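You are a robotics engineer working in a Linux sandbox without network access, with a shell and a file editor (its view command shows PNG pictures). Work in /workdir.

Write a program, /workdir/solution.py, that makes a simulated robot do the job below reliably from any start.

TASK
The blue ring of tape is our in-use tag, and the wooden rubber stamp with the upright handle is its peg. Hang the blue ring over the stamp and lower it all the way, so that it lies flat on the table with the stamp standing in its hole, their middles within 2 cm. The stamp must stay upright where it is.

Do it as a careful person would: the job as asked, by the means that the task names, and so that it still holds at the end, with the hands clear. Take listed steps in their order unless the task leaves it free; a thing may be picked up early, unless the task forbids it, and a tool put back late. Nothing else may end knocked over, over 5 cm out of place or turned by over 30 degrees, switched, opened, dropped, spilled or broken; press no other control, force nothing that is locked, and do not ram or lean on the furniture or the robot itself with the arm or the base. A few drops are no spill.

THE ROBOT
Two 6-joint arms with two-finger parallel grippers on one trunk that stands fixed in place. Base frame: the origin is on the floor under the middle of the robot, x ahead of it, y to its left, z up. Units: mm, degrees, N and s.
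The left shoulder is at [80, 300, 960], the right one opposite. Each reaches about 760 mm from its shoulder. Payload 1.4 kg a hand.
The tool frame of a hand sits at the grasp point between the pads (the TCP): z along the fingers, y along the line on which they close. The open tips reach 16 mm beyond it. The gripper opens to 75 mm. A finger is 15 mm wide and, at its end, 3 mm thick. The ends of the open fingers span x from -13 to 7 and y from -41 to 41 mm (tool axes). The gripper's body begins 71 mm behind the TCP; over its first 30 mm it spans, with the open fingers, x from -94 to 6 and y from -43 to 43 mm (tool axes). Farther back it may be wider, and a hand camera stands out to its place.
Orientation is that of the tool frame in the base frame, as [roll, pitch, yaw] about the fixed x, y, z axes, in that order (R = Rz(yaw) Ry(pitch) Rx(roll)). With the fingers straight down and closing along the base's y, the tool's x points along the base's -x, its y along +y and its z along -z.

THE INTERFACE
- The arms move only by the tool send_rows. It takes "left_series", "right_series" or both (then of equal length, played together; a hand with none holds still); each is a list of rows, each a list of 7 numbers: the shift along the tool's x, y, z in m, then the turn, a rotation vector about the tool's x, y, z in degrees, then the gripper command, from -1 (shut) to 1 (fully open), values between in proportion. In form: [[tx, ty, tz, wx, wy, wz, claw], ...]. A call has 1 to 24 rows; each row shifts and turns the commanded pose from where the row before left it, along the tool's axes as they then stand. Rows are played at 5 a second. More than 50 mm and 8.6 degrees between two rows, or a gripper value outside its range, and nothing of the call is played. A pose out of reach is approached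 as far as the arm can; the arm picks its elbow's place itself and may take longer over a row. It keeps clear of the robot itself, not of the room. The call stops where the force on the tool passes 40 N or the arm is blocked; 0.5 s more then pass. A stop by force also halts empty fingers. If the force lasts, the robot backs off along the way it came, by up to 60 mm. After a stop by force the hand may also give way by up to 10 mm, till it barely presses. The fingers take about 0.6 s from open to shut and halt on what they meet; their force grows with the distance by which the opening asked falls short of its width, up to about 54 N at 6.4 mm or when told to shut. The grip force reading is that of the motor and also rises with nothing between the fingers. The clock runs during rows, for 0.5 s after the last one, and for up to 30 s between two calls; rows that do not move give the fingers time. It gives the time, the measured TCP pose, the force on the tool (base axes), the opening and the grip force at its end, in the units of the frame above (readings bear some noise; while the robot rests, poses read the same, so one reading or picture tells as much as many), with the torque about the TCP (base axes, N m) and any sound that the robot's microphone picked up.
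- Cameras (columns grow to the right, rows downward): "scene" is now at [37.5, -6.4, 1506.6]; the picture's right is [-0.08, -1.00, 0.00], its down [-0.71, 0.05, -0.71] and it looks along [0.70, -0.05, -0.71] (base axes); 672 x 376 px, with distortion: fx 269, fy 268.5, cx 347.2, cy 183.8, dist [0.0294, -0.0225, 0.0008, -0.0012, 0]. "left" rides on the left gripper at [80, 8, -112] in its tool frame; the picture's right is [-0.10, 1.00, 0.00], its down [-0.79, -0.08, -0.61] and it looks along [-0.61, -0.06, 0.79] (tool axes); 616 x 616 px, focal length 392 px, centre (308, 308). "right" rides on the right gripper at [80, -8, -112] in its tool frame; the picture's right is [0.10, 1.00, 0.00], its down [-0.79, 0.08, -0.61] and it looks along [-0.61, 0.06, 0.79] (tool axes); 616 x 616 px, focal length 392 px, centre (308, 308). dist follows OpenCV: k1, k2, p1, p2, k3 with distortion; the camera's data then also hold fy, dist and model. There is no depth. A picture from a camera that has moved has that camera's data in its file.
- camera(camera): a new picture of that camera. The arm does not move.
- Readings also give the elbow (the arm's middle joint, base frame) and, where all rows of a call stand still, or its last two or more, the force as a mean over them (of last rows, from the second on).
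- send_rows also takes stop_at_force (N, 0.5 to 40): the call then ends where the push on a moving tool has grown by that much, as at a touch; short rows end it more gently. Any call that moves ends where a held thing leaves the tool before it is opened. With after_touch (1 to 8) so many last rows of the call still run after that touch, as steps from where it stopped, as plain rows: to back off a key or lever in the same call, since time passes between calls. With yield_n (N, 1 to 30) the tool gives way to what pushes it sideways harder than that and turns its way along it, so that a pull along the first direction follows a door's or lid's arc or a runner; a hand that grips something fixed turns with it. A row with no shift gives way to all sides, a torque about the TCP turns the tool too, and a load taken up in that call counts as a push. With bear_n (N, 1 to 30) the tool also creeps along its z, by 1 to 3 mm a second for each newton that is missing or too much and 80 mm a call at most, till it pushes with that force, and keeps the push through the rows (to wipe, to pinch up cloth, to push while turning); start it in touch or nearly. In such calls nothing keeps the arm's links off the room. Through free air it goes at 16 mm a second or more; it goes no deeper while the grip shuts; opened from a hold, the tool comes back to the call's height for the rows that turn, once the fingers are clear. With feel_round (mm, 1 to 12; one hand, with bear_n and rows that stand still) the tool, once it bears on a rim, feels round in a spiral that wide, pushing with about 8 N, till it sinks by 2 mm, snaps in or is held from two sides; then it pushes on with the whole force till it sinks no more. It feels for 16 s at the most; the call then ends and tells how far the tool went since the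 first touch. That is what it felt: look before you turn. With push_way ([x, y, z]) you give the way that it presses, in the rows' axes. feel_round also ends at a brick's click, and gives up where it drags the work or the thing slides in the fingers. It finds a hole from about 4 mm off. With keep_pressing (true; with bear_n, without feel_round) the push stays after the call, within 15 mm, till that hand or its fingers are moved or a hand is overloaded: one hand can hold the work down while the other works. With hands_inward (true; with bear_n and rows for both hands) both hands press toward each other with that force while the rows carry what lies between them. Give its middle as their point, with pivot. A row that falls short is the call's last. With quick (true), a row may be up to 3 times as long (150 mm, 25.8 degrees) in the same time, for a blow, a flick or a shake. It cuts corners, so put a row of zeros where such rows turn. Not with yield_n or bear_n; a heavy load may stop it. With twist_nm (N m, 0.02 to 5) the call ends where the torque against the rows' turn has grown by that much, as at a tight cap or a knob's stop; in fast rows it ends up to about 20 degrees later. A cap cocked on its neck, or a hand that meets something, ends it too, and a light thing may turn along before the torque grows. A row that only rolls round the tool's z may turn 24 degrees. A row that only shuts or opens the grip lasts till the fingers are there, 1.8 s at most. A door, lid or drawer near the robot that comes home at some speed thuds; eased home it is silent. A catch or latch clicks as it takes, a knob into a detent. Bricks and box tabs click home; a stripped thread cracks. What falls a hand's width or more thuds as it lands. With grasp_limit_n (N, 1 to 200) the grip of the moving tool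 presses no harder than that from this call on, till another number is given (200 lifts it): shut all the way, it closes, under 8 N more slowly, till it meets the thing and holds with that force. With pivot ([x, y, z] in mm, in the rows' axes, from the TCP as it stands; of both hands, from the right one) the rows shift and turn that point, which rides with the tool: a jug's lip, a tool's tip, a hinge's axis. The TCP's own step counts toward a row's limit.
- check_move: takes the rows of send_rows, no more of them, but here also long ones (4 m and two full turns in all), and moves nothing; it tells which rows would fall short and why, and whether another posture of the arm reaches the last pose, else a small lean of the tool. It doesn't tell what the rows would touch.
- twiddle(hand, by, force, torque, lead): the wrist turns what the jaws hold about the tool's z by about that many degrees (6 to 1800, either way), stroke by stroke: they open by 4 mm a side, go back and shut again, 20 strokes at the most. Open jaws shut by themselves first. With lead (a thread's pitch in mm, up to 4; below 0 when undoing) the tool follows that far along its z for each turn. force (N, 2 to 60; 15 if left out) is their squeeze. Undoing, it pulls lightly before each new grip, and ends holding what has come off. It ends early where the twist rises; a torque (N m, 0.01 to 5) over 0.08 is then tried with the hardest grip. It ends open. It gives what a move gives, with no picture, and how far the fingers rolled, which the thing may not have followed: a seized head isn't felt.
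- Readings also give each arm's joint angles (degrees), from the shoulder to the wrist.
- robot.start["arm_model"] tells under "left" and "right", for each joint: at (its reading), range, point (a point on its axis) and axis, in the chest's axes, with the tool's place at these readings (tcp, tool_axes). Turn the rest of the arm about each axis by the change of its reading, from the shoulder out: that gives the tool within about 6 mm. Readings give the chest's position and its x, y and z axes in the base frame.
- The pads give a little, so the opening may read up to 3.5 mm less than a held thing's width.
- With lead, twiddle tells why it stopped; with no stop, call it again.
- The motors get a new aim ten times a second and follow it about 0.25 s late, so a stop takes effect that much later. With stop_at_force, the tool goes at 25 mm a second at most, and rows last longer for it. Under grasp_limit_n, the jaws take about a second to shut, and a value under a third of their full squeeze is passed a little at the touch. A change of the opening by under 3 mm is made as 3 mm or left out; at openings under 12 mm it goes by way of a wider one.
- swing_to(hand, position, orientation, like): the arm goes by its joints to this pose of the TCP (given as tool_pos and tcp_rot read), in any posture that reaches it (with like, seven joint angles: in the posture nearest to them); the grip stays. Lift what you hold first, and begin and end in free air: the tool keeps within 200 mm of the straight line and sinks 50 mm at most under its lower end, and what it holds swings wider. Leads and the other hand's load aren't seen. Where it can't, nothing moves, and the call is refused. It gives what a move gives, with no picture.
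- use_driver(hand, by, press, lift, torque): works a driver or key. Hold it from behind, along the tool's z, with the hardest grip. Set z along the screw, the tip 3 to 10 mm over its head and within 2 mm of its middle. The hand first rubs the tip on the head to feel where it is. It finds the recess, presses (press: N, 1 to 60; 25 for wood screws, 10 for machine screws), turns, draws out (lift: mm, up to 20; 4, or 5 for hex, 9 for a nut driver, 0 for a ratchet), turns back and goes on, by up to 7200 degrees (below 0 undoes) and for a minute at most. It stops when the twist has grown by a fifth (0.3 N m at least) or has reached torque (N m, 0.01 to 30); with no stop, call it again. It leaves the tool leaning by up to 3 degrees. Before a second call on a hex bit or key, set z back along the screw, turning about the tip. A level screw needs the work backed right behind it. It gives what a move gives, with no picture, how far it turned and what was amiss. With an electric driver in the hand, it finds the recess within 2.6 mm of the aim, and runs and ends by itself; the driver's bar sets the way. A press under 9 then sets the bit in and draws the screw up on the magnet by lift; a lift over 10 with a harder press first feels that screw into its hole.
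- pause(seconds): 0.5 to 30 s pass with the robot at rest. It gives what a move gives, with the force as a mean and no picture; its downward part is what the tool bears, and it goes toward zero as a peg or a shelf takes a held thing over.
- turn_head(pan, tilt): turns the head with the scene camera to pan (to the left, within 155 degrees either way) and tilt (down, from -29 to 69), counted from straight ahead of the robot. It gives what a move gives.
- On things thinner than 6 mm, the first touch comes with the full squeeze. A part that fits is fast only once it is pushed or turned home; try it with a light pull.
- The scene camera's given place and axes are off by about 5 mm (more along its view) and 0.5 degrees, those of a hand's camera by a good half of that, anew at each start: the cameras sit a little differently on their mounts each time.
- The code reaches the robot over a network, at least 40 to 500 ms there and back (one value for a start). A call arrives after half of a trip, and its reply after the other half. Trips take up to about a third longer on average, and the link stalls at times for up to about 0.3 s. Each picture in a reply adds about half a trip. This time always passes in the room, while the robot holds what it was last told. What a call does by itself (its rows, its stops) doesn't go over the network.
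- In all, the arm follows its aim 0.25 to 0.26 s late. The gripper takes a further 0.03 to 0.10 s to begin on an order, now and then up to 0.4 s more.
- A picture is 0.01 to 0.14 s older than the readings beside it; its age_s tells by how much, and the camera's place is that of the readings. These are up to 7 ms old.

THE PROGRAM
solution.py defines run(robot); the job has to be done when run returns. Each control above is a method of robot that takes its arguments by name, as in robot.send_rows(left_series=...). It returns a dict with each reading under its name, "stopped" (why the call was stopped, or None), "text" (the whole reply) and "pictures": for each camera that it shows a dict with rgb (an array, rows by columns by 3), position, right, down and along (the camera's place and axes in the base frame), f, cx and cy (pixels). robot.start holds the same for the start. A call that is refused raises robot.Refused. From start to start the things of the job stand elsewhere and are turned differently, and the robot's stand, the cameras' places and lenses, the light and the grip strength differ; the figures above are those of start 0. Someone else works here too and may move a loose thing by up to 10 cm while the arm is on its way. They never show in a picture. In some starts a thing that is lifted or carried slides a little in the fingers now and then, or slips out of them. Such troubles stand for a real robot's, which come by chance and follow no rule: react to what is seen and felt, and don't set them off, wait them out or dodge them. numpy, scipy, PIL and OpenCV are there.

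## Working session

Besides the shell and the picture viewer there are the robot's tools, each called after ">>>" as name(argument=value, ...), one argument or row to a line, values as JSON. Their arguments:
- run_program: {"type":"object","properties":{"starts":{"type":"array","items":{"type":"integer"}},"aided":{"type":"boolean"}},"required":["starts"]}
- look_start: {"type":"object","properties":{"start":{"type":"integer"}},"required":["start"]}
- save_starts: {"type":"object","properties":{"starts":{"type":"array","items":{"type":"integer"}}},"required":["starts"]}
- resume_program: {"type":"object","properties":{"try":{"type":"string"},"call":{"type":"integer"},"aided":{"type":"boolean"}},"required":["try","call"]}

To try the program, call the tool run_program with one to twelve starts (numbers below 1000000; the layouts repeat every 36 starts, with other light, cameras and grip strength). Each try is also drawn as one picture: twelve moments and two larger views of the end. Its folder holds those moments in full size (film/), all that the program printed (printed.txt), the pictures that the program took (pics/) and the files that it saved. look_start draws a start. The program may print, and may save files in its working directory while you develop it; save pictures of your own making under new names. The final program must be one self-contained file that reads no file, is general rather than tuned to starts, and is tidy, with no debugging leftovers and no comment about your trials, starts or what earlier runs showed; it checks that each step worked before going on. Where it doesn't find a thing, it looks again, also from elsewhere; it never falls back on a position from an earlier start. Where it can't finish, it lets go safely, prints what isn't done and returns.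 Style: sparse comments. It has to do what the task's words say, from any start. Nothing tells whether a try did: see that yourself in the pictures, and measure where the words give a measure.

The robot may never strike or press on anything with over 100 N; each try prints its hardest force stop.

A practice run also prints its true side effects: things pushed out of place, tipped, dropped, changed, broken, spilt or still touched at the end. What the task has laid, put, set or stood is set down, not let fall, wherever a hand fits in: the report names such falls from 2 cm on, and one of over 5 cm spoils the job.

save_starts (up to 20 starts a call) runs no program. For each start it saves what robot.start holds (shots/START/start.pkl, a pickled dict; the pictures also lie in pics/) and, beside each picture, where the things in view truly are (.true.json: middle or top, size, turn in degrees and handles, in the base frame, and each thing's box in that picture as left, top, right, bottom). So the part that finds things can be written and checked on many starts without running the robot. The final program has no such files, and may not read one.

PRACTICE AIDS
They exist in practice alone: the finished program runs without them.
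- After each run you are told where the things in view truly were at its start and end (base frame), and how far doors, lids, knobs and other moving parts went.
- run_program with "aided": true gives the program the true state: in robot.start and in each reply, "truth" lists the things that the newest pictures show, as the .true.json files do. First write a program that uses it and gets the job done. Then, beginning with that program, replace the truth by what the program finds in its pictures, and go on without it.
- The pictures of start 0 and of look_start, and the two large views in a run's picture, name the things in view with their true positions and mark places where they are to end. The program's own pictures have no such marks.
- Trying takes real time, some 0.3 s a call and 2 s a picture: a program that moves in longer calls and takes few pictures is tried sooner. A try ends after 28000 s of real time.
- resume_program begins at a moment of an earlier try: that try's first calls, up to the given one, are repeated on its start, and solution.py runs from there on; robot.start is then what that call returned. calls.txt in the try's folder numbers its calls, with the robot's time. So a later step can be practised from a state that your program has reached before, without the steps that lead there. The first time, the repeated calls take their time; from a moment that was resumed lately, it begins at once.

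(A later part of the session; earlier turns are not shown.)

View /workdir/view/sc0.png

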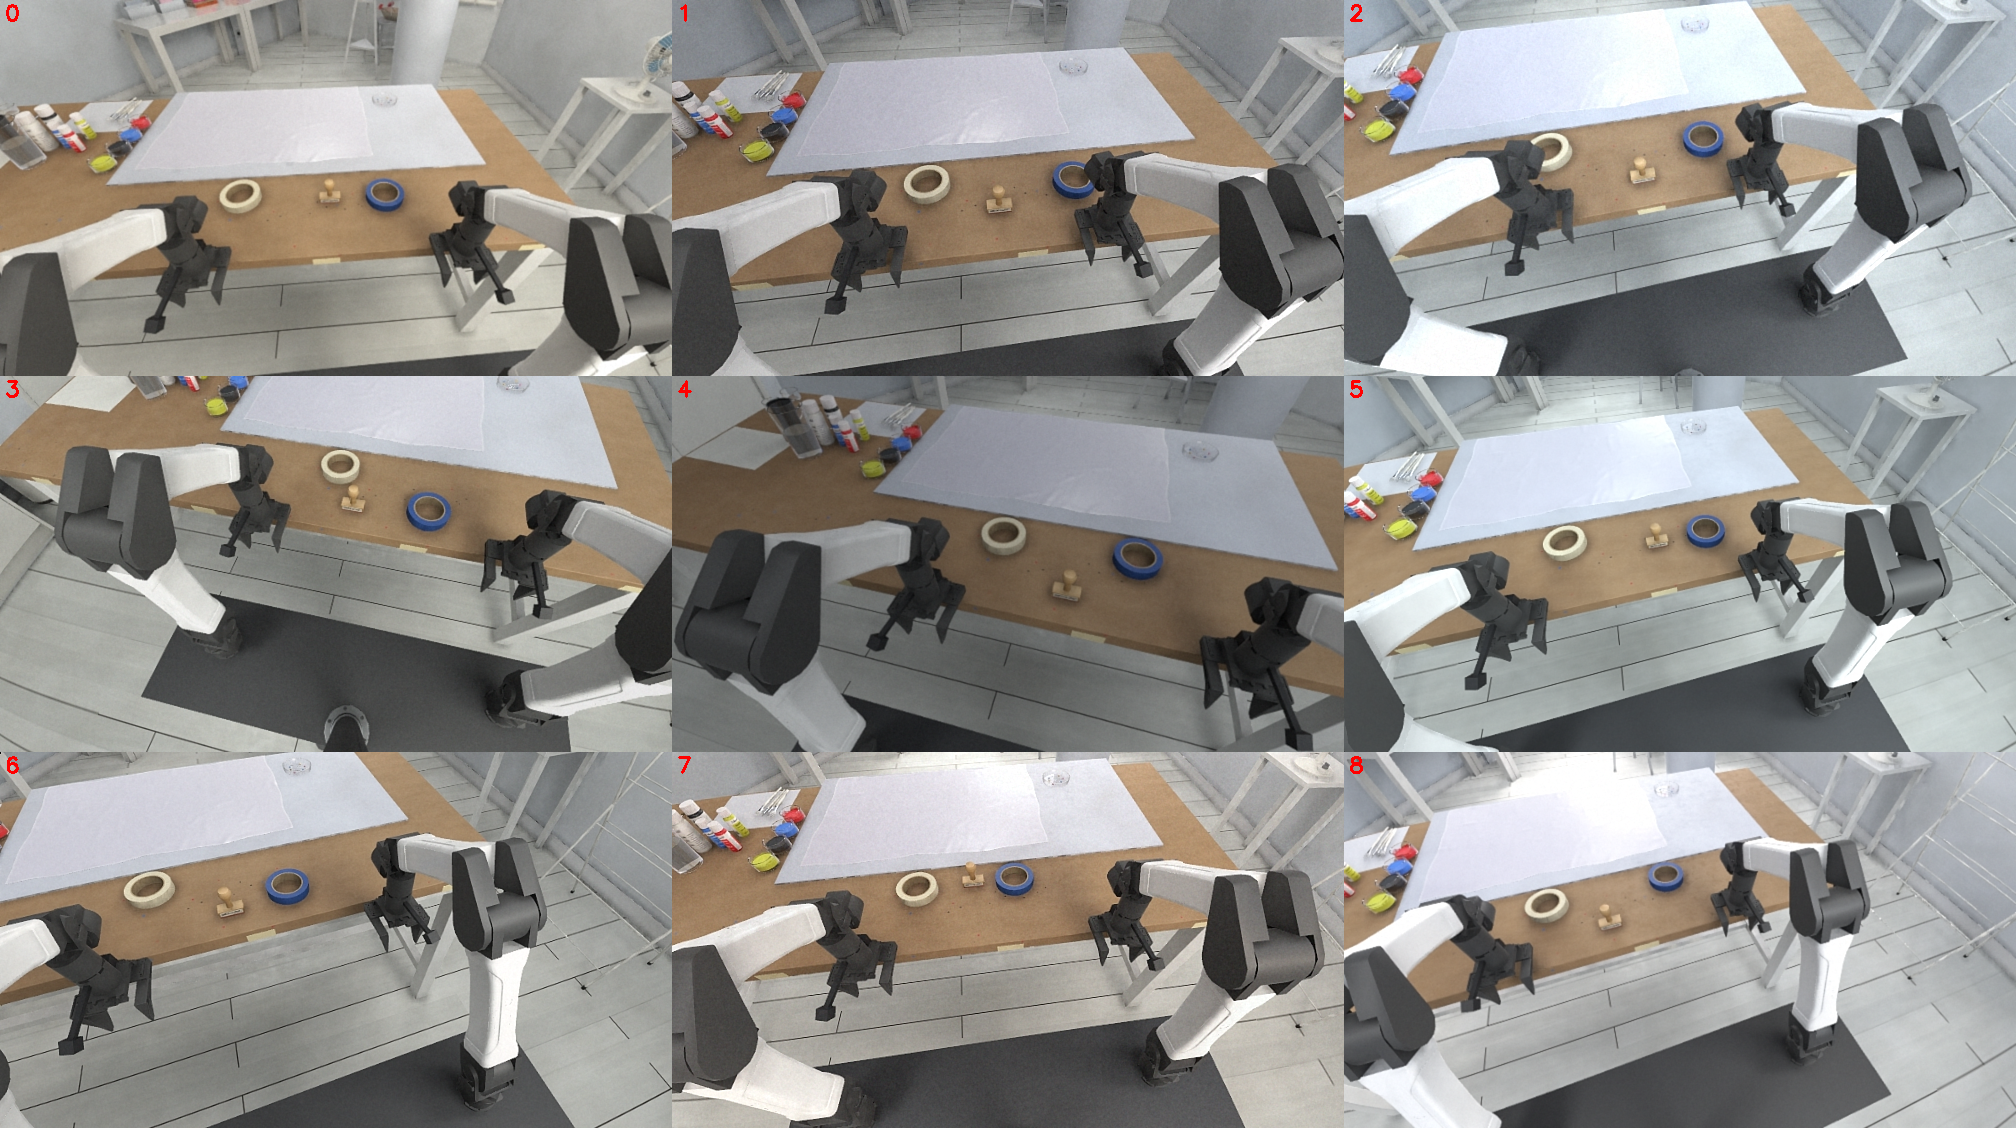

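View /workdir/view/sc2.png

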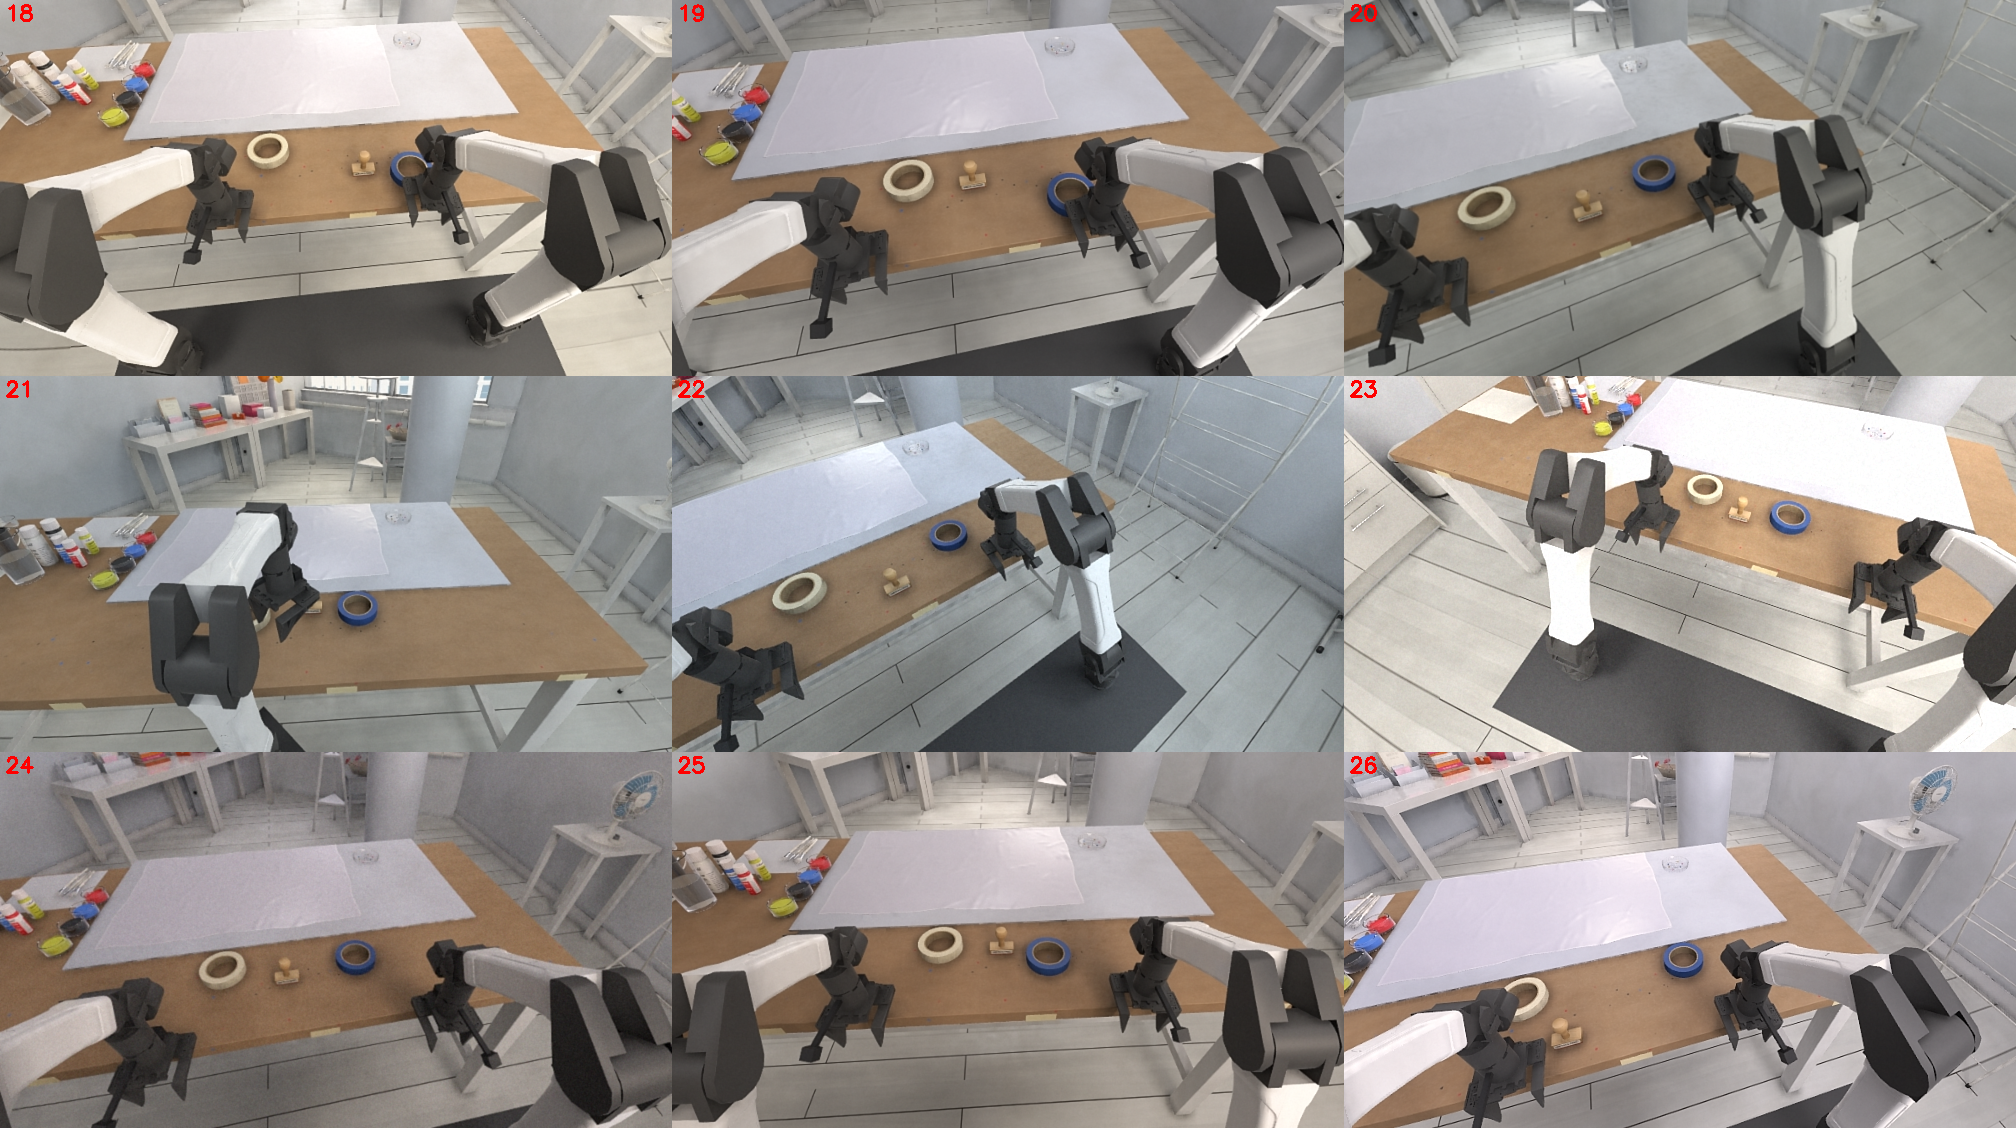

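```bash
cd /workdir; python3 -c "
import cv2, numpy as np, json
T=[]
for i in range(36):
    im=cv2.imread(f'/workdir/shots/{i}/pics/000_scene.png')
    t=json.load(open(f'shots/{i}/pics/000_scene.true.json'))
    b=[th['box'] for th in t['things'] if th['name']=='rubber stamp'][0]
    cx,cy=(b[0]+b[2])//2,(b[1]+b[3])//2
    c=cv2.resize(im[cy-22:cy+22,cx-22:cx+22],None,fx=4,fy=4,interpolation=cv2.INTER_CUBIC)
    cv2.putText(c,str(i),(5,20),0,0.6,(0,0,255),1)
    T.append(c)
cv2.imwrite('view/stamps.png',np.vstack([np.hstack(T[r*9:r*9+9]) for r in range(4)]))
"; python3 -c "
import pickle
s=pickle.load(open('/workdir/shots/21/start.pkl','rb')); print(s['text'])"; cat shots/21/pics/*.true.json
```

```text
time_s: 0.0
left_tool_pos: [238.2, 461.0, 1034.0]
left_tcp_rot: [-179.8, 0.4, -179.6]
left_force: [-0.1, 0.6, -0.4]
left_ft_torque: [0.01, -0.03, 0.01]
left_opening: 75.0
left_gripper_force: 0.2
left_joint angles: [-36.2, 1.4, 0.0, 90.8, 87.6, 89.6, -35.8]
left_elbow: [80.9, 316.1, 1223.9]
right_tool_pos: [397.3, -298.2, 884.1]
right_tcp_rot: [179.7, 0.0, -179.5]
right_force: [0.3, -0.4, -0.1]
right_ft_torque: [0.01, 0.0, 0.01]
right_opening: 75.0
right_gripper_force: 0.0
right_joint angles: [0.2, 26.8, 0.0, 93.3, 59.9, 89.7, -0.3]
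right_elbow: [199.1, -299.0, 1195.9]
chest position: [-0.0, 0.0, 960.1]
chest axes: [[1.0, 0.0, 0.0], [0.0, 1.0, 0.0], [0.0, 0.0, 1.0]]
head pan, tilt: [41.0, 36.4]
{"time_s": 0.0, "things": [{"name": "masking tape", "centre": [495.0, 438.0, 912.0], "size": [112.0, 112.0, 25.0], "yaw": -45.0, "tilt": 0, "foot_top_z": [900.0, 925.0], "box": [251, 376, 363, 461]}, {"name": "rubber stamp", "centre": [409.0, 539.0, 939.0], "size": [62.0, 31.0, 78.0], "yaw": -45.0, "tilt": 0, "foot_top_z": [900.0, 978.0], "box": [373, 330, 426, 427]}, {"name": "masking tape", "centre": [276.0, 643.0, 912.0], "size": [112.0, 112.0, 25.0], "yaw": -45.0, "tilt": 0, "foot_top_z": [900.0, 925.0], "box": [493, 97, 616, 283]}]}{"time_s": 0.0, "things": [{"name": "masking tape", "centre": [495.0, 438.0, 912.0], "size": [112.0, 112.0, 25.0], "yaw": -45.0, "tilt": 0, "foot_top_z": [900.0, 925.0]}, {"name": "rubber stamp", "centre": [409.0, 539.0, 939.0], "size": [62.0, 31.0, 78.0], "yaw": -45.0, "tilt": 0, "foot_top_z": [900.0, 978.0]}, {"name": "masking tape", "centre": [276.0, 643.0, 912.0], "size": [112.0, 112.0, 25.0], "yaw": -45.0, "tilt": 0, "foot_top_z": [900.0, 925.0]}]}{"time_s": 0.0, "things": [{"name": "masking tape", "centre": [495.0, 438.0, 912.0], "size": [112.0, 112.0, 25.0], "yaw": -45.0, "tilt": 0, "foot_top_z": [900.0, 925.0], "box": [338, 215, 378, 250]}, {"name": "rubber stamp", "centre": [409.0, 539.0, 939.0], "size": [62.0, 31.0, 78.0], "yaw": -45.0, "tilt": 0, "foot_top_z": [900.0, 978.0], "box": [304, 225, 322, 239]}, {"name": "masking tape", "centre": [276.0, 643.0, 912.0], "size": [112.0, 112.0, 25.0], "yaw": -45.0, "tilt": 0, "foot_top_z": [900.0, 925.0], "box": [250, 230, 270, 256]}]}
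```

View /workdir/view/stamps.png

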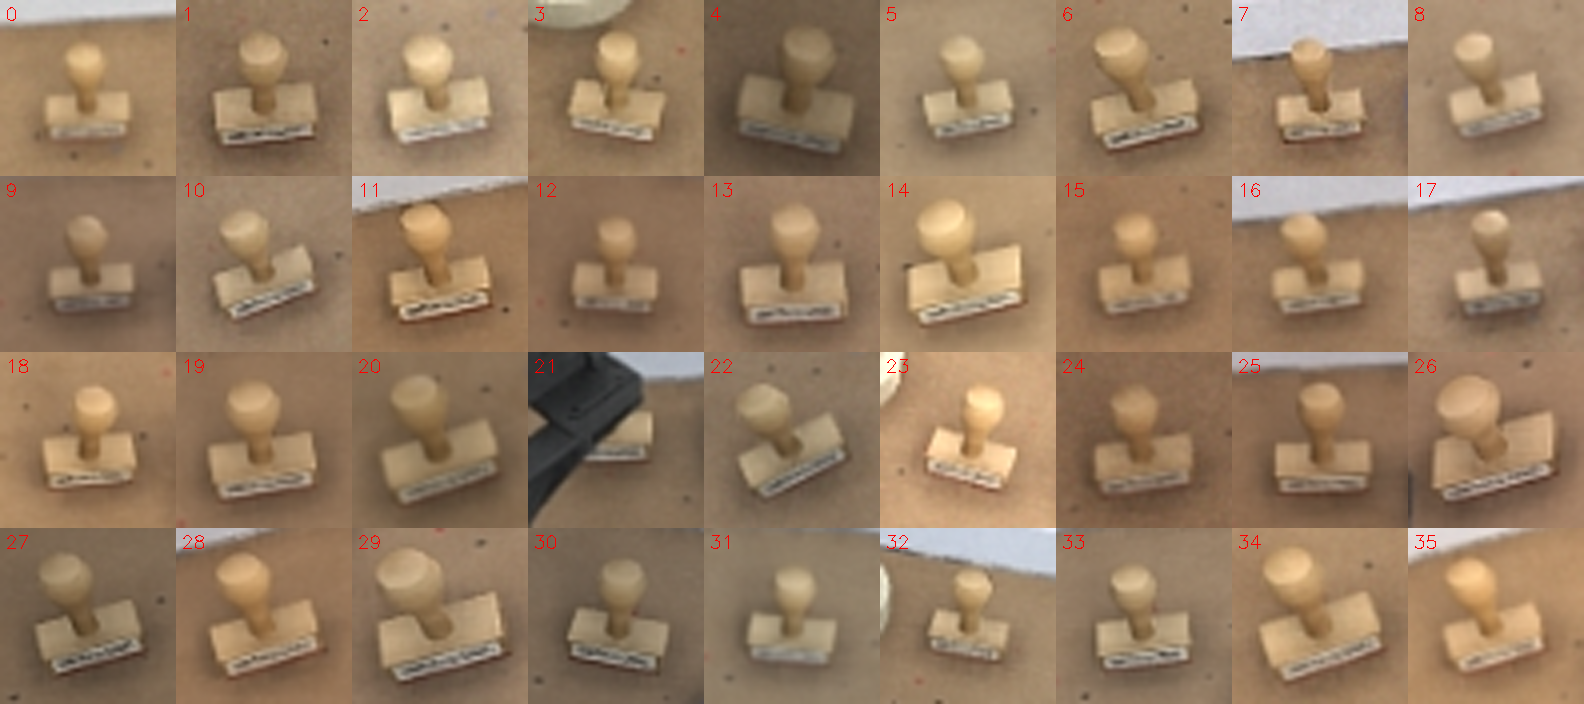

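View /workdir/shots/21/pics/000_left.png

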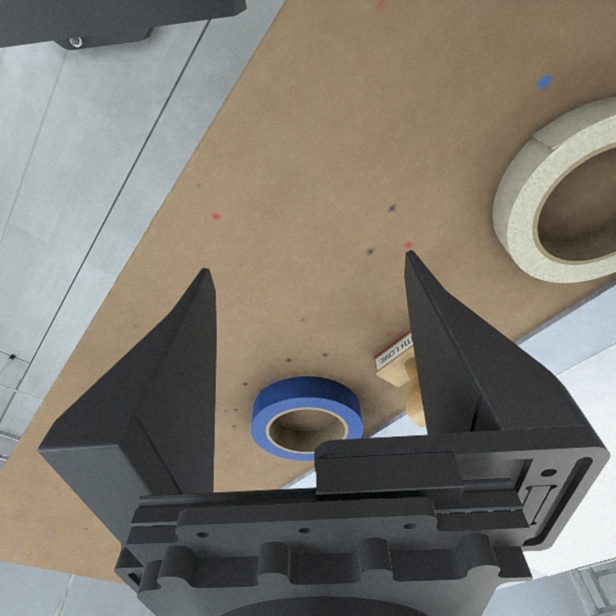

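```bash
cd /workdir; python3 -c "
import pickle, numpy as np
for i in range(36):
    s=pickle.load(open(f'shots/{i}/start.pkl','rb'))
    p=s['pictures']
    print(i, p['scene']['f'], p['scene']['cx'],p['scene']['cy'],p['scene'].get('dist'), p['scene']['rgb'].shape, p['left']['f'],p['right']['f'], p['right']['rgb'].shape, p['right'].get('dist'))
"
```

```text
0 269.0 347.2 183.8 [ 0.0294 -0.0225  0.0008 -0.0012  0.    ] (376, 672, 3) 392.3 392.3 (616, 616, 3) None
1 294.5 347.2 183.8 [ 0.0294 -0.0225  0.0008 -0.0012  0.    ] (376, 672, 3) 392.3 392.3 (616, 616, 3) None
2 266.7 347.2 183.8 [ 0.0294 -0.0225  0.0008 -0.0012  0.    ] (376, 672, 3) 392.3 392.3 (616, 616, 3) None
3 260.1 347.2 183.8 [ 0.0294 -0.0225  0.0008 -0.0012  0.    ] (376, 672, 3) 392.3 392.3 (616, 616, 3) None
4 322.6 347.2 183.8 [ 0.0294 -0.0225  0.0008 -0.0012  0.    ] (376, 672, 3) 392.3 392.3 (616, 616, 3) None
5 266.7 347.2 183.8 [ 0.0294 -0.0225  0.0008 -0.0012  0.    ] (376, 672, 3) 392.3 392.3 (616, 616, 3) None
6 309.9 347.2 183.8 [ 0.0294 -0.0225  0.0008 -0.0012  0.    ] (376, 672, 3) 392.3 392.3 (616, 616, 3) None
7 268.2 347.2 183.8 [ 0.0294 -0.0225  0.0008 -0.0012  0.    ] (376, 672, 3) 392.3 392.3 (616, 616, 3) None
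8 259.6 347.2 183.8 [ 0.0294 -0.0225  0.0008 -0.0012  0.    ] (376, 672, 3) 392.3 392.3 (616, 616, 3) None
9 261.4 347.2 183.8 [ 0.0294 -0.0225  0.0008 -0.0012  0.    ] (376, 672, 3) 392.3 392.3 (616, 616, 3) None
10 264.1 347.2 183.8 [ 0.0294 -0.0225  0.0008 -0.0012  0.    ] (376, 672, 3) 392.3 392.3 (616, 616, 3) None
11 313.8 347.2 183.8 [ 0.0294 -0.0225  0.0008 -0.0012  0.    ] (376, 672, 3) 392.3 392.3 (616, 616, 3) None
12 261.9 347.2 183.8 [ 0.0294 -0.0225  0.0008 -0.0012  0.    ] (376, 672, 3) 392.3 392.3 (616, 616, 3) None
13 318.9 347.2 183.8 [ 0.0294 -0.0225  0.0008 -0.0012  0.    ] (376, 672, 3) 392.3 392.3 (616, 616, 3) None
14 310.2 347.2 183.8 [ 0.0294 -0.0225  0.0008 -0.0012  0.    ] (376, 672, 3) 392.3 392.3 (616, 616, 3) None
15 264.8 347.2 183.8 [ 0.0294 -0.0225  0.0008 -0.0012  0.    ] (376, 672, 3) 392.3 392.3 (616, 616, 3) None
16 265.3 347.2 183.8 [ 0.0294 -0.0225  0.0008 -0.0012  0.    ] (376, 672, 3) 392.3 392.3 (616, 616, 3) None
17 268.7 347.2 183.8 [ 0.0294 -0.0225  0.0008 -0.0012  0.    ] (376, 672, 3) 392.3 392.3 (616, 616, 3) None
18 264.8 347.2 183.8 [ 0.0294 -0.0225  0.0008 -0.0012  0.    ] (376, 672, 3) 392.3 392.3 (616, 616, 3) None
19 311.5 347.2 183.8 [ 0.0294 -0.0225  0.0008 -0.0012  0.    ] (376, 672, 3) 392.3 392.3 (616, 616, 3) None
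20 310.4 347.2 183.8 [ 0.0294 -0.0225  0.0008 -0.0012  0.    ] (376, 672, 3) 392.3 392.3 (616, 616, 3) None
21 296.9 347.2 183.8 [ 0.0294 -0.0225  0.0008 -0.0012  0.    ] (376, 672, 3) 392.3 392.3 (616, 616, 3) None
22 259.2 347.2 183.8 [ 0.0294 -0.0225  0.0008 -0.0012  0.    ] (376, 672, 3) 392.3 392.3 (616, 616, 3) None
23 261.1 347.2 183.8 [ 0.0294 -0.0225  0.0008 -0.0012  0.    ] (376, 672, 3) 392.3 392.3 (616, 616, 3) None
24 288.5 347.2 183.8 [ 0.0294 -0.0225  0.0008 -0.0012  0.    ] (376, 672, 3) 392.3 392.3 (616, 616, 3) None
25 321.2 347.2 183.8 [ 0.0294 -0.0225  0.0008 -0.0012  0.    ] (376, 672, 3) 392.3 392.3 (616, 616, 3) None
26 284.9 347.2 183.8 [ 0.0294 -0.0225  0.0008 -0.0012  0.    ] (376, 672, 3) 392.3 392.3 (616, 616, 3) None
27 283.0 347.2 183.8 [ 0.0294 -0.0225  0.0008 -0.0012  0.    ] (376, 672, 3) 392.3 392.3 (616, 616, 3) None
28 308.2 347.2 183.8 [ 0.0294 -0.0225  0.0008 -0.0012  0.    ] (376, 672, 3) 392.3 392.3 (616, 616, 3) None
29 318.5 347.2 183.8 [ 0.0294 -0.0225  0.0008 -0.0012  0.    ] (376, 672, 3) 392.3 392.3 (616, 616, 3) None
30 300.9 347.2 183.8 [ 0.0294 -0.0225  0.0008 -0.0012  0.    ] (376, 672, 3) 392.3 392.3 (616, 616, 3) None
31 269.1 347.2 183.8 [ 0.0294 -0.0225  0.0008 -0.0012  0.    ] (376, 672, 3) 392.3 392.3 (616, 616, 3) None
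32 259.2 347.2 183.8 [ 0.0294 -0.0225  0.0008 -0.0012  0.    ] (376, 672, 3) 392.3 392.3 (616, 616, 3) None
33 282.9 347.2 183.8 [ 0.0294 -0.0225  0.0008 -0.0012  0.    ] (376, 672, 3) 392.3 392.3 (616, 616, 3) None
34 303.7 347.2 183.8 [ 0.0294 -0.0225  0.0008 -0.0012  0.    ] (376, 672, 3) 392.3 392.3 (616, 616, 3) None
35 278.7 347.2 183.8 [ 0.0294 -0.0225  0.0008 -0.0012  0.    ] (376, 672, 3) 392.3 392.3 (616, 616, 3) None
```

```bash
mkdir -p /workdir/dev; cd /workdir/dev; cat > kin.py <<'EOF'
import numpy as np, pickle, json
from scipy.spatial.transform import Rotation as Rot
from scipy.optimize import least_squares
def rot(a,deg):
    a=np.asarray(a,float); return Rot.from_rotvec(a/np.linalg.norm(a)*np.radians(deg)).as_matrix()
J=[0,1,3,4,5,6]
class Arm:
    def __init__(s,start,side):
        m=start['arm_model'][side]; s.side=side
        s.q0=np.array(m['at'])[J]; s.rng=np.array(m['range'])[J]
        c=np.array(start['chest position'])
        s.pt=np.array(m['point'])[J]+c; s.ax=np.array(m['axis'])[J]; s.ax/=np.linalg.norm(s.ax,axis=1)[:,None]
        s.tcp=np.array(m['tcp'])+c; s.R0=np.array(m['tool_axes']).T
        s.K=[np.array([[0,-a[2],a[1]],[a[2],0,-a[0]],[-a[1],a[0],0]]) for a in s.ax]
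    def fk(s,q):
        R=np.eye(3); t=np.zeros(3); P=[];A=[]
        for i in range(6):
            P.append(R@s.pt[i]+t); A.append(R@s.ax[i])
            d=np.radians(q[i]-s.q0[i]); Ri=np.eye(3)+np.sin(d)*s.K[i]+(1-np.cos(d))*s.K[i]@s.K[i]
            t=t+R@(s.pt[i]-Ri@s.pt[i]); R=R@Ri
        return R@s.tcp+t,R@s.R0,np.array(P),np.array(A)
    def ik(s,p,R,q=None):
        q=np.array(s.q0 if q is None else q,float)
        lo=s.rng[:,0].copy(); lo[2]=14
        for it in range(60):
            pp,RR,P,A=s.fk(q)
            e=np.r_[p-pp,200*Rot.from_matrix(R@RR.T).as_rotvec()]
            if np.linalg.norm(e)<0.05: break
            Jm=np.vstack([np.cross(A,pp-P).T,200*A.T])
            dq=np.degrees(Jm.T@np.linalg.solve(Jm@Jm.T+100*np.eye(6),e))
            dq*=min(1,20/np.abs(dq).max())
            q=np.clip(q+dq,lo,s.rng[:,1])
        return q,np.linalg.norm(e)
def toolR(psi,th):
    return rot([0,0,1],psi)@rot([0,1,0],-th)@np.diag([-1.,1,-1])
def truth(i):
    t=json.load(open(f'/workdir/shots/{i}/pics/000_scene.true.json'))['things']
    rings=[x for x in t if x['name']=='masking tape']; st=[x for x in t if x['name']=='rubber stamp'][0]
    return rings[0],st,rings[1]
def start(i): return pickle.load(open(f'/workdir/shots/{i}/start.pkl','rb'))
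EOF
cat > reach.py <<'EOF'
from kin import *
s=start(0); a=Arm(s,'right')
# max radial distance of the ring centre for heading offset, pitch, height
for z in (922,1010):
  print('z',z)
  for th in (0,15,25,30,35,40,45,50,60):
    row=[]
    for dpsi in (0,20,30,40,50,60,75,90):
        R=toolR(dpsi,th); best=None; q=None
        for d in range(350,760,5):
            p=np.array([60+d,-300,z])+47*R[:,1]
            q,e=a.ik(p,R,q)
            if e<0.5 and q[2]>14+18: best=(d,q.round())
            elif best: break
        row.append(best)
    print(th,[b and b[0] for b in row], row[4] and row[4][1])
EOF
python3 reach.py; python3 -c "
from kin import *
for i in range(36):
    r,s,c=truth(i)
    d=lambda p,y: round(np.hypot(p['centre'][0]-60,p['centre'][1]-y))
    print(i,'right',d(r,-300),d(s,-300),'left',d(r,300),d(s,300),'best',min(max(d(r,-300),d(s,-300)),max(d(r,300),d(s,300))),'sep',round(np.hypot(*(np.array(r['centre'])-s['centre'])[:2])),'cream',round(np.hypot(*(np.array(c['centre'])-s['centre'])[:2])))
"
```

```text
z 922
0 [435, 450, 465, 475, 485, 495, 510, 525] [  8.  54.  39.  87.  90. -42.]
15 [500, 515, 525, 530, 530, 535, 535, 525] [  3.  54.  37.  78.  79. -46.]
25 [545, 560, 565, 565, 560, 555, 545, 520] [  1.  55.  37.  71.  71. -46.]
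30 [570, 585, 585, 585, 580, 570, 550, 515] [ -1.  58.  32.  69.  67. -46.]
35 [590, 605, 605, 600, 595, 580, 555, 510] [ -2.  59.  33.  65.  63. -46.]
40 [615, 625, 625, 620, 610, 590, 560, 500] [ -3.  59.  34.  60.  59. -45.]
45 [635, 650, 645, 640, 625, 605, 565, 490] [ -4.  60.  34.  55.  55. -44.]
50 [660, 670, 665, 655, 640, 615, 570, 470] [ -5.  61.  35.  50.  51. -42.]
60 [695, 705, 700, 690, 670, 640, 575, None] [ -7.  64.  36.  37.  44. -37.]
z 1010
0 [None, None, 360, 370, 380, 390, 405, 420] [ 10.  25.  67.  88.  90. -40.]
15 [450, 465, 475, 475, 475, 465, 450, 410] [  4.  41.  41.  88.  79. -45.]
25 [500, 515, 515, 515, 515, 505, 470, 390] [  1.  46.  33.  84.  71. -46.]
30 [525, 535, 540, 535, 530, 520, 480, 360] [ -1.  45.  35.  80.  67. -46.]
35 [550, 560, 560, 555, 545, 535, 490, None] [ -2.  45.  37.  75.  63. -46.]
40 [575, 585, 585, 575, 565, 545, 495, None] [ -3.  48.  34.  71.  59. -46.]
45 [600, 610, 605, 595, 580, 560, 505, None] [ -4.  48.  37.  66.  55. -44.]
50 [620, 630, 630, 620, 600, 575, 510, None] [ -5.  50.  35.  61.  51. -43.]
60 [665, 675, 670, 660, 635, 605, 520, None] [ -7.  53.  36.  48.  43. -38.]
0 right 530 596 left 691 597 best 596 sep 163 cream 262
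1 right 465 488 left 694 509 best 488 sep 213 cream 200
2 right 472 484 left 642 456 best 484 sep 200 cream 270
3 right 470 569 left 591 457 best 569 sep 203 cream 146
4 right 573 521 left 689 489 best 573 sep 204 cream 227
5 right 495 542 left 690 591 best 542 sep 147 cream 263
6 right 628 668 left 702 602 best 668 sep 156 cream 232
7 right 587 652 left 657 605 best 652 sep 122 cream 161
8 right 612 580 left 750 531 best 612 sep 239 cream 206
9 right 561 629 left 647 589 best 629 sep 127 cream 180
10 right 564 569 left 706 558 best 569 sep 174 cream 209
11 right 580 663 left 738 641 best 663 sep 198 cream 186
12 right 547 606 left 663 548 best 606 sep 175 cream 162
13 right 605 578 left 783 610 best 605 sep 194 cream 207
14 right 584 592 left 722 475 best 592 sep 286 cream 189
15 right 592 562 left 720 538 best 592 sep 195 cream 228
16 right 518 679 left 613 572 best 613 sep 213 cream 148
17 right 585 619 left 754 667 best 619 sep 138 cream 262
18 right 390 447 left 653 564 best 447 sep 131 cream 275
19 right 385 552 left 636 543 best 552 sep 238 cream 154
20 right 550 565 left 726 568 best 565 sep 193 cream 239
21 right 857 909 left 456 423 best 456 sep 133 cream 169
22 right 568 551 left 748 554 best 568 sep 216 cream 247
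23 right 610 644 left 670 566 best 644 sep 148 cream 149
24 right 541 593 left 686 547 best 593 sep 195 cream 176
25 right 564 644 left 678 644 best 644 sep 123 cream 161
26 right 523 572 left 678 380 best 572 sep 344 cream 176
27 right 527 589 left 705 552 best 589 sep 219 cream 184
28 right 493 612 left 685 595 best 612 sep 210 cream 194
29 right 511 574 left 721 437 best 574 sep 347 cream 173
30 right 508 638 left 528 540 best 540 sep 138 cream 169
31 right 487 606 left 683 556 best 606 sep 241 cream 167
32 right 570 723 left 630 604 best 630 sep 202 cream 128
33 right 476 606 left 562 556 best 562 sep 144 cream 168
34 right 417 523 left 542 496 best 523 sep 131 cream 203
35 right 501 624 left 590 586 best 590 sep 140 cream 173
```

```bash
cd /workdir/dev; python3 - <<'EOF'
from kin import *
for side in ('left','right'):
    acc=[];pos=[]
    for i in range(36):
        s=start(i); p=s['pictures'][side]
        R=Rot.from_euler('xyz',s[side+'_tcp_rot'],degrees=True).as_matrix()
        acc.append(R.T@np.array([p['right'],p['down'],p['along']]).T); pos.append(R.T@(p['position']-np.array(s[side+'_tool_pos'])))
    print(side,np.mean(acc,0).round(4),np.std(acc,0).max(),np.mean(pos,0).round(2),np.std(pos,0))
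EOF
cat > explib.py <<'EOF'
import numpy as np, pickle, json, os
from scipy.spatial.transform import Rotation as Rot
np.set_printoptions(precision=1,suppress=True,linewidth=200)
def rot(a,deg):
    a=np.asarray(a,float); return Rot.from_rotvec(a/np.linalg.norm(a)*np.radians(deg)).as_matrix()
def toolR(psi,th,roll=0):
    return rot([0,0,1],psi)@rot([0,1,0],-th)@np.diag([-1.,1,-1])@rot([0,0,1],roll)
class X:
    def __init__(s,robot):
        s.r=robot; s.last=robot.start; s.cmd={k:s.pose(k) for k in('left','right')}; s.g={'left':1.,'right':1.}; s.log=[]
    def pose(s,k):
        return np.array(s.last[k+'_tool_pos'],float),Rot.from_euler('xyz',s.last[k+'_tcp_rot'],degrees=True).as_matrix()
    def move(s,k,p=None,R=None,g=None,step=30,astep=6,hold=0,quiet=False,**kw):
        p0,R0=s.cmd[k]; p=p0 if p is None else np.array(p,float); R=R0 if R is None else R
        if g is not None: s.g[k]=g
        rv=Rot.from_matrix(R0.T@R).as_rotvec()
        n=int(max(1,np.ceil(np.linalg.norm(p-p0)/step),np.ceil(np.degrees(np.linalg.norm(rv))/astep)))
        rows=[]
        for i in range(n):
            Ri=R0@Rot.from_rotvec(rv*i/n).as_matrix()
            rows.append([*(Ri.T@(p-p0)/n/1000),*np.degrees(rv/n),s.g[k]])
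        rows+=[[0,0,0,0,0,0,s.g[k]]]*hold
        for i in range(0,len(rows),24):
            s.last=s.r.send_rows(**{k+'_series':[[float(v) for v in r] for r in rows[i:i+24]]},**kw)
            if s.last['stopped']: print('STOP',s.last['stopped']); break
        s.cmd[k]=(p,R)
        pm,Rm=s.pose(k)
        if not quiet: print(k,'t',s.last['time_s'],'cmd',p,'err',pm-p,'rot',np.degrees(Rot.from_matrix(Rm@R.T).as_rotvec()),'F',s.last[k+'_force'],'open',s.last[k+'_opening'],s.last[k+'_gripper_force'],'q',s.last[k+'_joint angles'],'pics',list(s.last.get('pictures',{})))
        return s.last
    def snap(s,cam,tag):
        r=s.r.camera(camera=cam)
        d={k:v for k,v in s.last.items() if k not in('pictures','text')}
        d.update({k:v for k,v in r.items() if k not in('pictures','text')})
        d['pic']=r['pictures'][cam]; d['cam']=cam
        pickle.dump(d,open(f'{tag}_{cam}.pkl','wb'))
        return r
EOF
cat > exp1.py <<'EOF'
def run(robot):
    print(os.getcwd(), os.path.exists('/workdir/dev/kin.py'))
    x=X(robot)
    r=x.move('right',[306,-300,1010]); print(r['text'])
    x.move('right'); x.move('right')
    x.move('left',[306,300,1010])
    x.move('right',[450,-120,1060],toolR(30,40))
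    x.move('right')
    x.move('left',[400,120,1080],toolR(-70,45))
    r=x.snap('left','a'); print(r['text'], list(r))
    x.snap('right','a'); x.snap('scene','a')
    x.move('right',g=-0.5,hold=4); x.snap('left','b'); x.snap('right','b')
    x.move('right',g=-1,hold=4); x.snap('left','c'); x.snap('right','c')
    x.move('right',[450,-90,1060],toolR(0,10),g=-0.5); x.snap('left','d')
    x.move('right',[450,-50,1060],toolR(100,10)); x.snap('left','e')
    x.move('right',[400,-250,1060],toolR(10,20),g=1)
    x.move('left',[500,60,1010],toolR(-35,30)); x.snap('left','f')
    x.move('left',[530,40,980],toolR(-35,45)); x.snap('left','g')
    x.move('left',[500,110,1000],toolR(-60,35)); x.snap('left','h')
    x.move('left',[400,250,1060],toolR(-10,20))
    x.move('right',[490,-200,1000],toolR(20,20)); x.snap('right','i')
    x.move('right',[480,-70,990],toolR(40,35)); x.snap('right','j')
    p,R=x.cmd['right']
    for d in ([2,0,0],)*5+([-2,0,0],)*6+([0,2,0],)*5+([0,-2,0],)*6+([0,0,-2],)*6+([0,0,2],)*6:
        p=p+d; x.move('right',p)
    print(robot.check_move(right_series=[[0,0,0.3,0,0,0,1]]))
EOF
cat explib.py exp1.py > ../solution.py
```

```text
left [[-9.770e-02 -7.870e-01 -6.092e-01]
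 [ 9.952e-01 -7.710e-02 -5.990e-02]
 [ 2.000e-04 -6.121e-01  7.908e-01]] 0.0011033459878852265 [  80.03    7.75 -112.07] [0.41876516 0.50428137 0.17044967]
right [[ 0.0973 -0.7869 -0.6093]
 [ 0.9953  0.077   0.0596]
 [ 0.     -0.6122  0.7907]] 0.0010365661408147228 [  80.07   -7.87 -111.19] [0.17597643 0.17581224 0.17817695]
```

>>> run_program(
  starts=[0],
  aided=true,
)

```text
start 0: the program ran to its end; ended at 66 s after 67 calls; force stops 0; side effects: none; picture: runs/004_start0/film.png
truly, at the start (base frame, mm): masking tape middle [572.0, -164.0, 912.0], turned 85.0 degrees; work table top [820.0, 350.0, 900.0], turned -90.0 degrees; rubber stamp middle [576.0, -1.0, 939.0], turned -90.0 degrees; masking tape middle [600.0, 260.0, 912.0], turned -90.0 degrees
truly, at the end (base frame, mm): masking tape middle [572.0, -164.0, 912.0], turned 85.0 degrees; work table top [820.0, 350.0, 900.0], turned -90.0 degrees; rubber stamp middle [576.0, -1.0, 939.0], turned -90.0 degrees; masking tape middle [600.0, 260.0, 912.0], turned -90.0 degrees
, 30.5] pics []
right t 57.9 cmd [478. -72. 986.] err [-18.2 -41.6  -6.3] rot [  6.8  -7.1 -46.5] F [3.5, 1.5, 1.1] open 75.0 0.0 q [30.2, 10.7, 0.0, 100.3, 29.9, 111.4, 30.5] pics []
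right t 58.7 cmd [478. -72. 984.] err [-18.1 -41.7  -6.2] rot [  6.9  -7.1 -46.5] F [3.1, 2.8, 1.1] open 75.0 0.1 q [30.1, 10.7, 0.0, 100.7, 29.4, 111.4, 30.5] pics []
right t 59.6 cmd [478. -72. 982.] err [-17.2 -42.2  -3.7] rot [  7.1  -7.3 -46.6] F [4.1, 2.7, 2.2] open 75.0 0.0 q [30.1, 10.7, 0.0, 100.8, 29.2, 111.4, 30.5] pics []
right t 60.4 cmd [478. -72. 980.] err [-16.9 -42.2  -2.8] rot [  7.2  -7.4 -46.6] F [4.9, 3.5, 2.5] open 75.0 0.1 q [30.0, 10.7, 0.0, 101.1, 28.7, 111.4, 30.5] pics []
right t 61.2 cmd [478. -72. 978.] err [-16.6 -41.3  -1.5] rot [  7.3  -7.4 -46.6] F [0.9, 0.1, 1.2] open 75.0 0.0 q [30.1, 10.8, 0.0, 101.2, 28.4, 111.4, 30.5] pics []
right t 62.1 cmd [478. -72. 980.] err [-16.7 -41.5  -3.5] rot [  7.3  -7.4 -46.6] F [1.6, 1.6, 1.1] open 75.0 0.0 q [30.1, 10.7, 0.0, 101.3, 28.4, 111.4, 30.5] pics []
right t 62.9 cmd [478. -72. 982.] err [-16.8 -41.4  -5.4] rot [  7.3  -7.4 -46.5] F [1.8, 2.5, -0.6] open 75.0 0.0 q [30.1, 10.7, 0.0, 101.2, 28.4, 111.4, 30.5] pics []
right t 63.8 cmd [478. -72. 984.] err [-17.6 -41.9  -7.6] rot [  7.1  -7.3 -46.6] F [0.3, -0.6, -1.2] open 75.0 0.1 q [30.1, 10.7, 0.0, 101.2, 28.7, 111.4, 30.5] pics []
right t 64.6 cmd [478. -72. 986.] err [-18.9 -41.5  -9.9] rot [  6.9  -7.1 -46.4] F [0.9, -0.4, -4.2] open 75.0 0.0 q [30.2, 10.7, 0.0, 101.2, 29.0, 111.4, 30.5] pics []
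right t 65.4 cmd [478. -72. 988.] err [-18.6 -42.5 -10.9] rot [  6.7  -7.  -46.6] F [0.0, 0.1, -3.5] open 75.0 0.0 q [30.1, 10.7, 0.0, 100.9, 29.5, 111.4, 30.5] pics []
right t 66.2 cmd [478. -72. 990.] err [-19.3 -43.1 -11.7] rot [  6.6  -7.  -46.5] F [0.2, 0.4, -2.5] open 75.0 0.1 q [30.1, 10.6, 0.0, 100.6, 29.9, 111.4, 30.5] pics []
{'stopped': None, 'text': 'every row is in reach', 'every row is in reach': '', 'truth': [{'name': 'masking tape', 'centre': [572.0, -164.0, 912.0], 'size': [112.0, 112.0, 25.0], 'yaw': 85.0, 'tilt': 0, 'foot_top_z': [900.0, 925.0]}, {'name': 'work table', 'top': [820.0, 350.0, 900.0], 'size': [2100.0, 820.0], 'yaw': -90.0}, {'name': 'rubber stamp', 'centre': [576.0, -1.0, 939.0], 'size': [62.0, 31.0, 78.0], 'yaw': -90.0, 'tilt': 0, 'foot_top_z': [900.0, 978.0]}, {'name': 'masking tape', 'centre': [600.0, 260.0, 912.0], 'size': [112.0, 112.0, 25.0], 'yaw': -90.0, 'tilt': 0, 'foot_top_z': [900.0, 925.0]}], 'pictures': {}}
```

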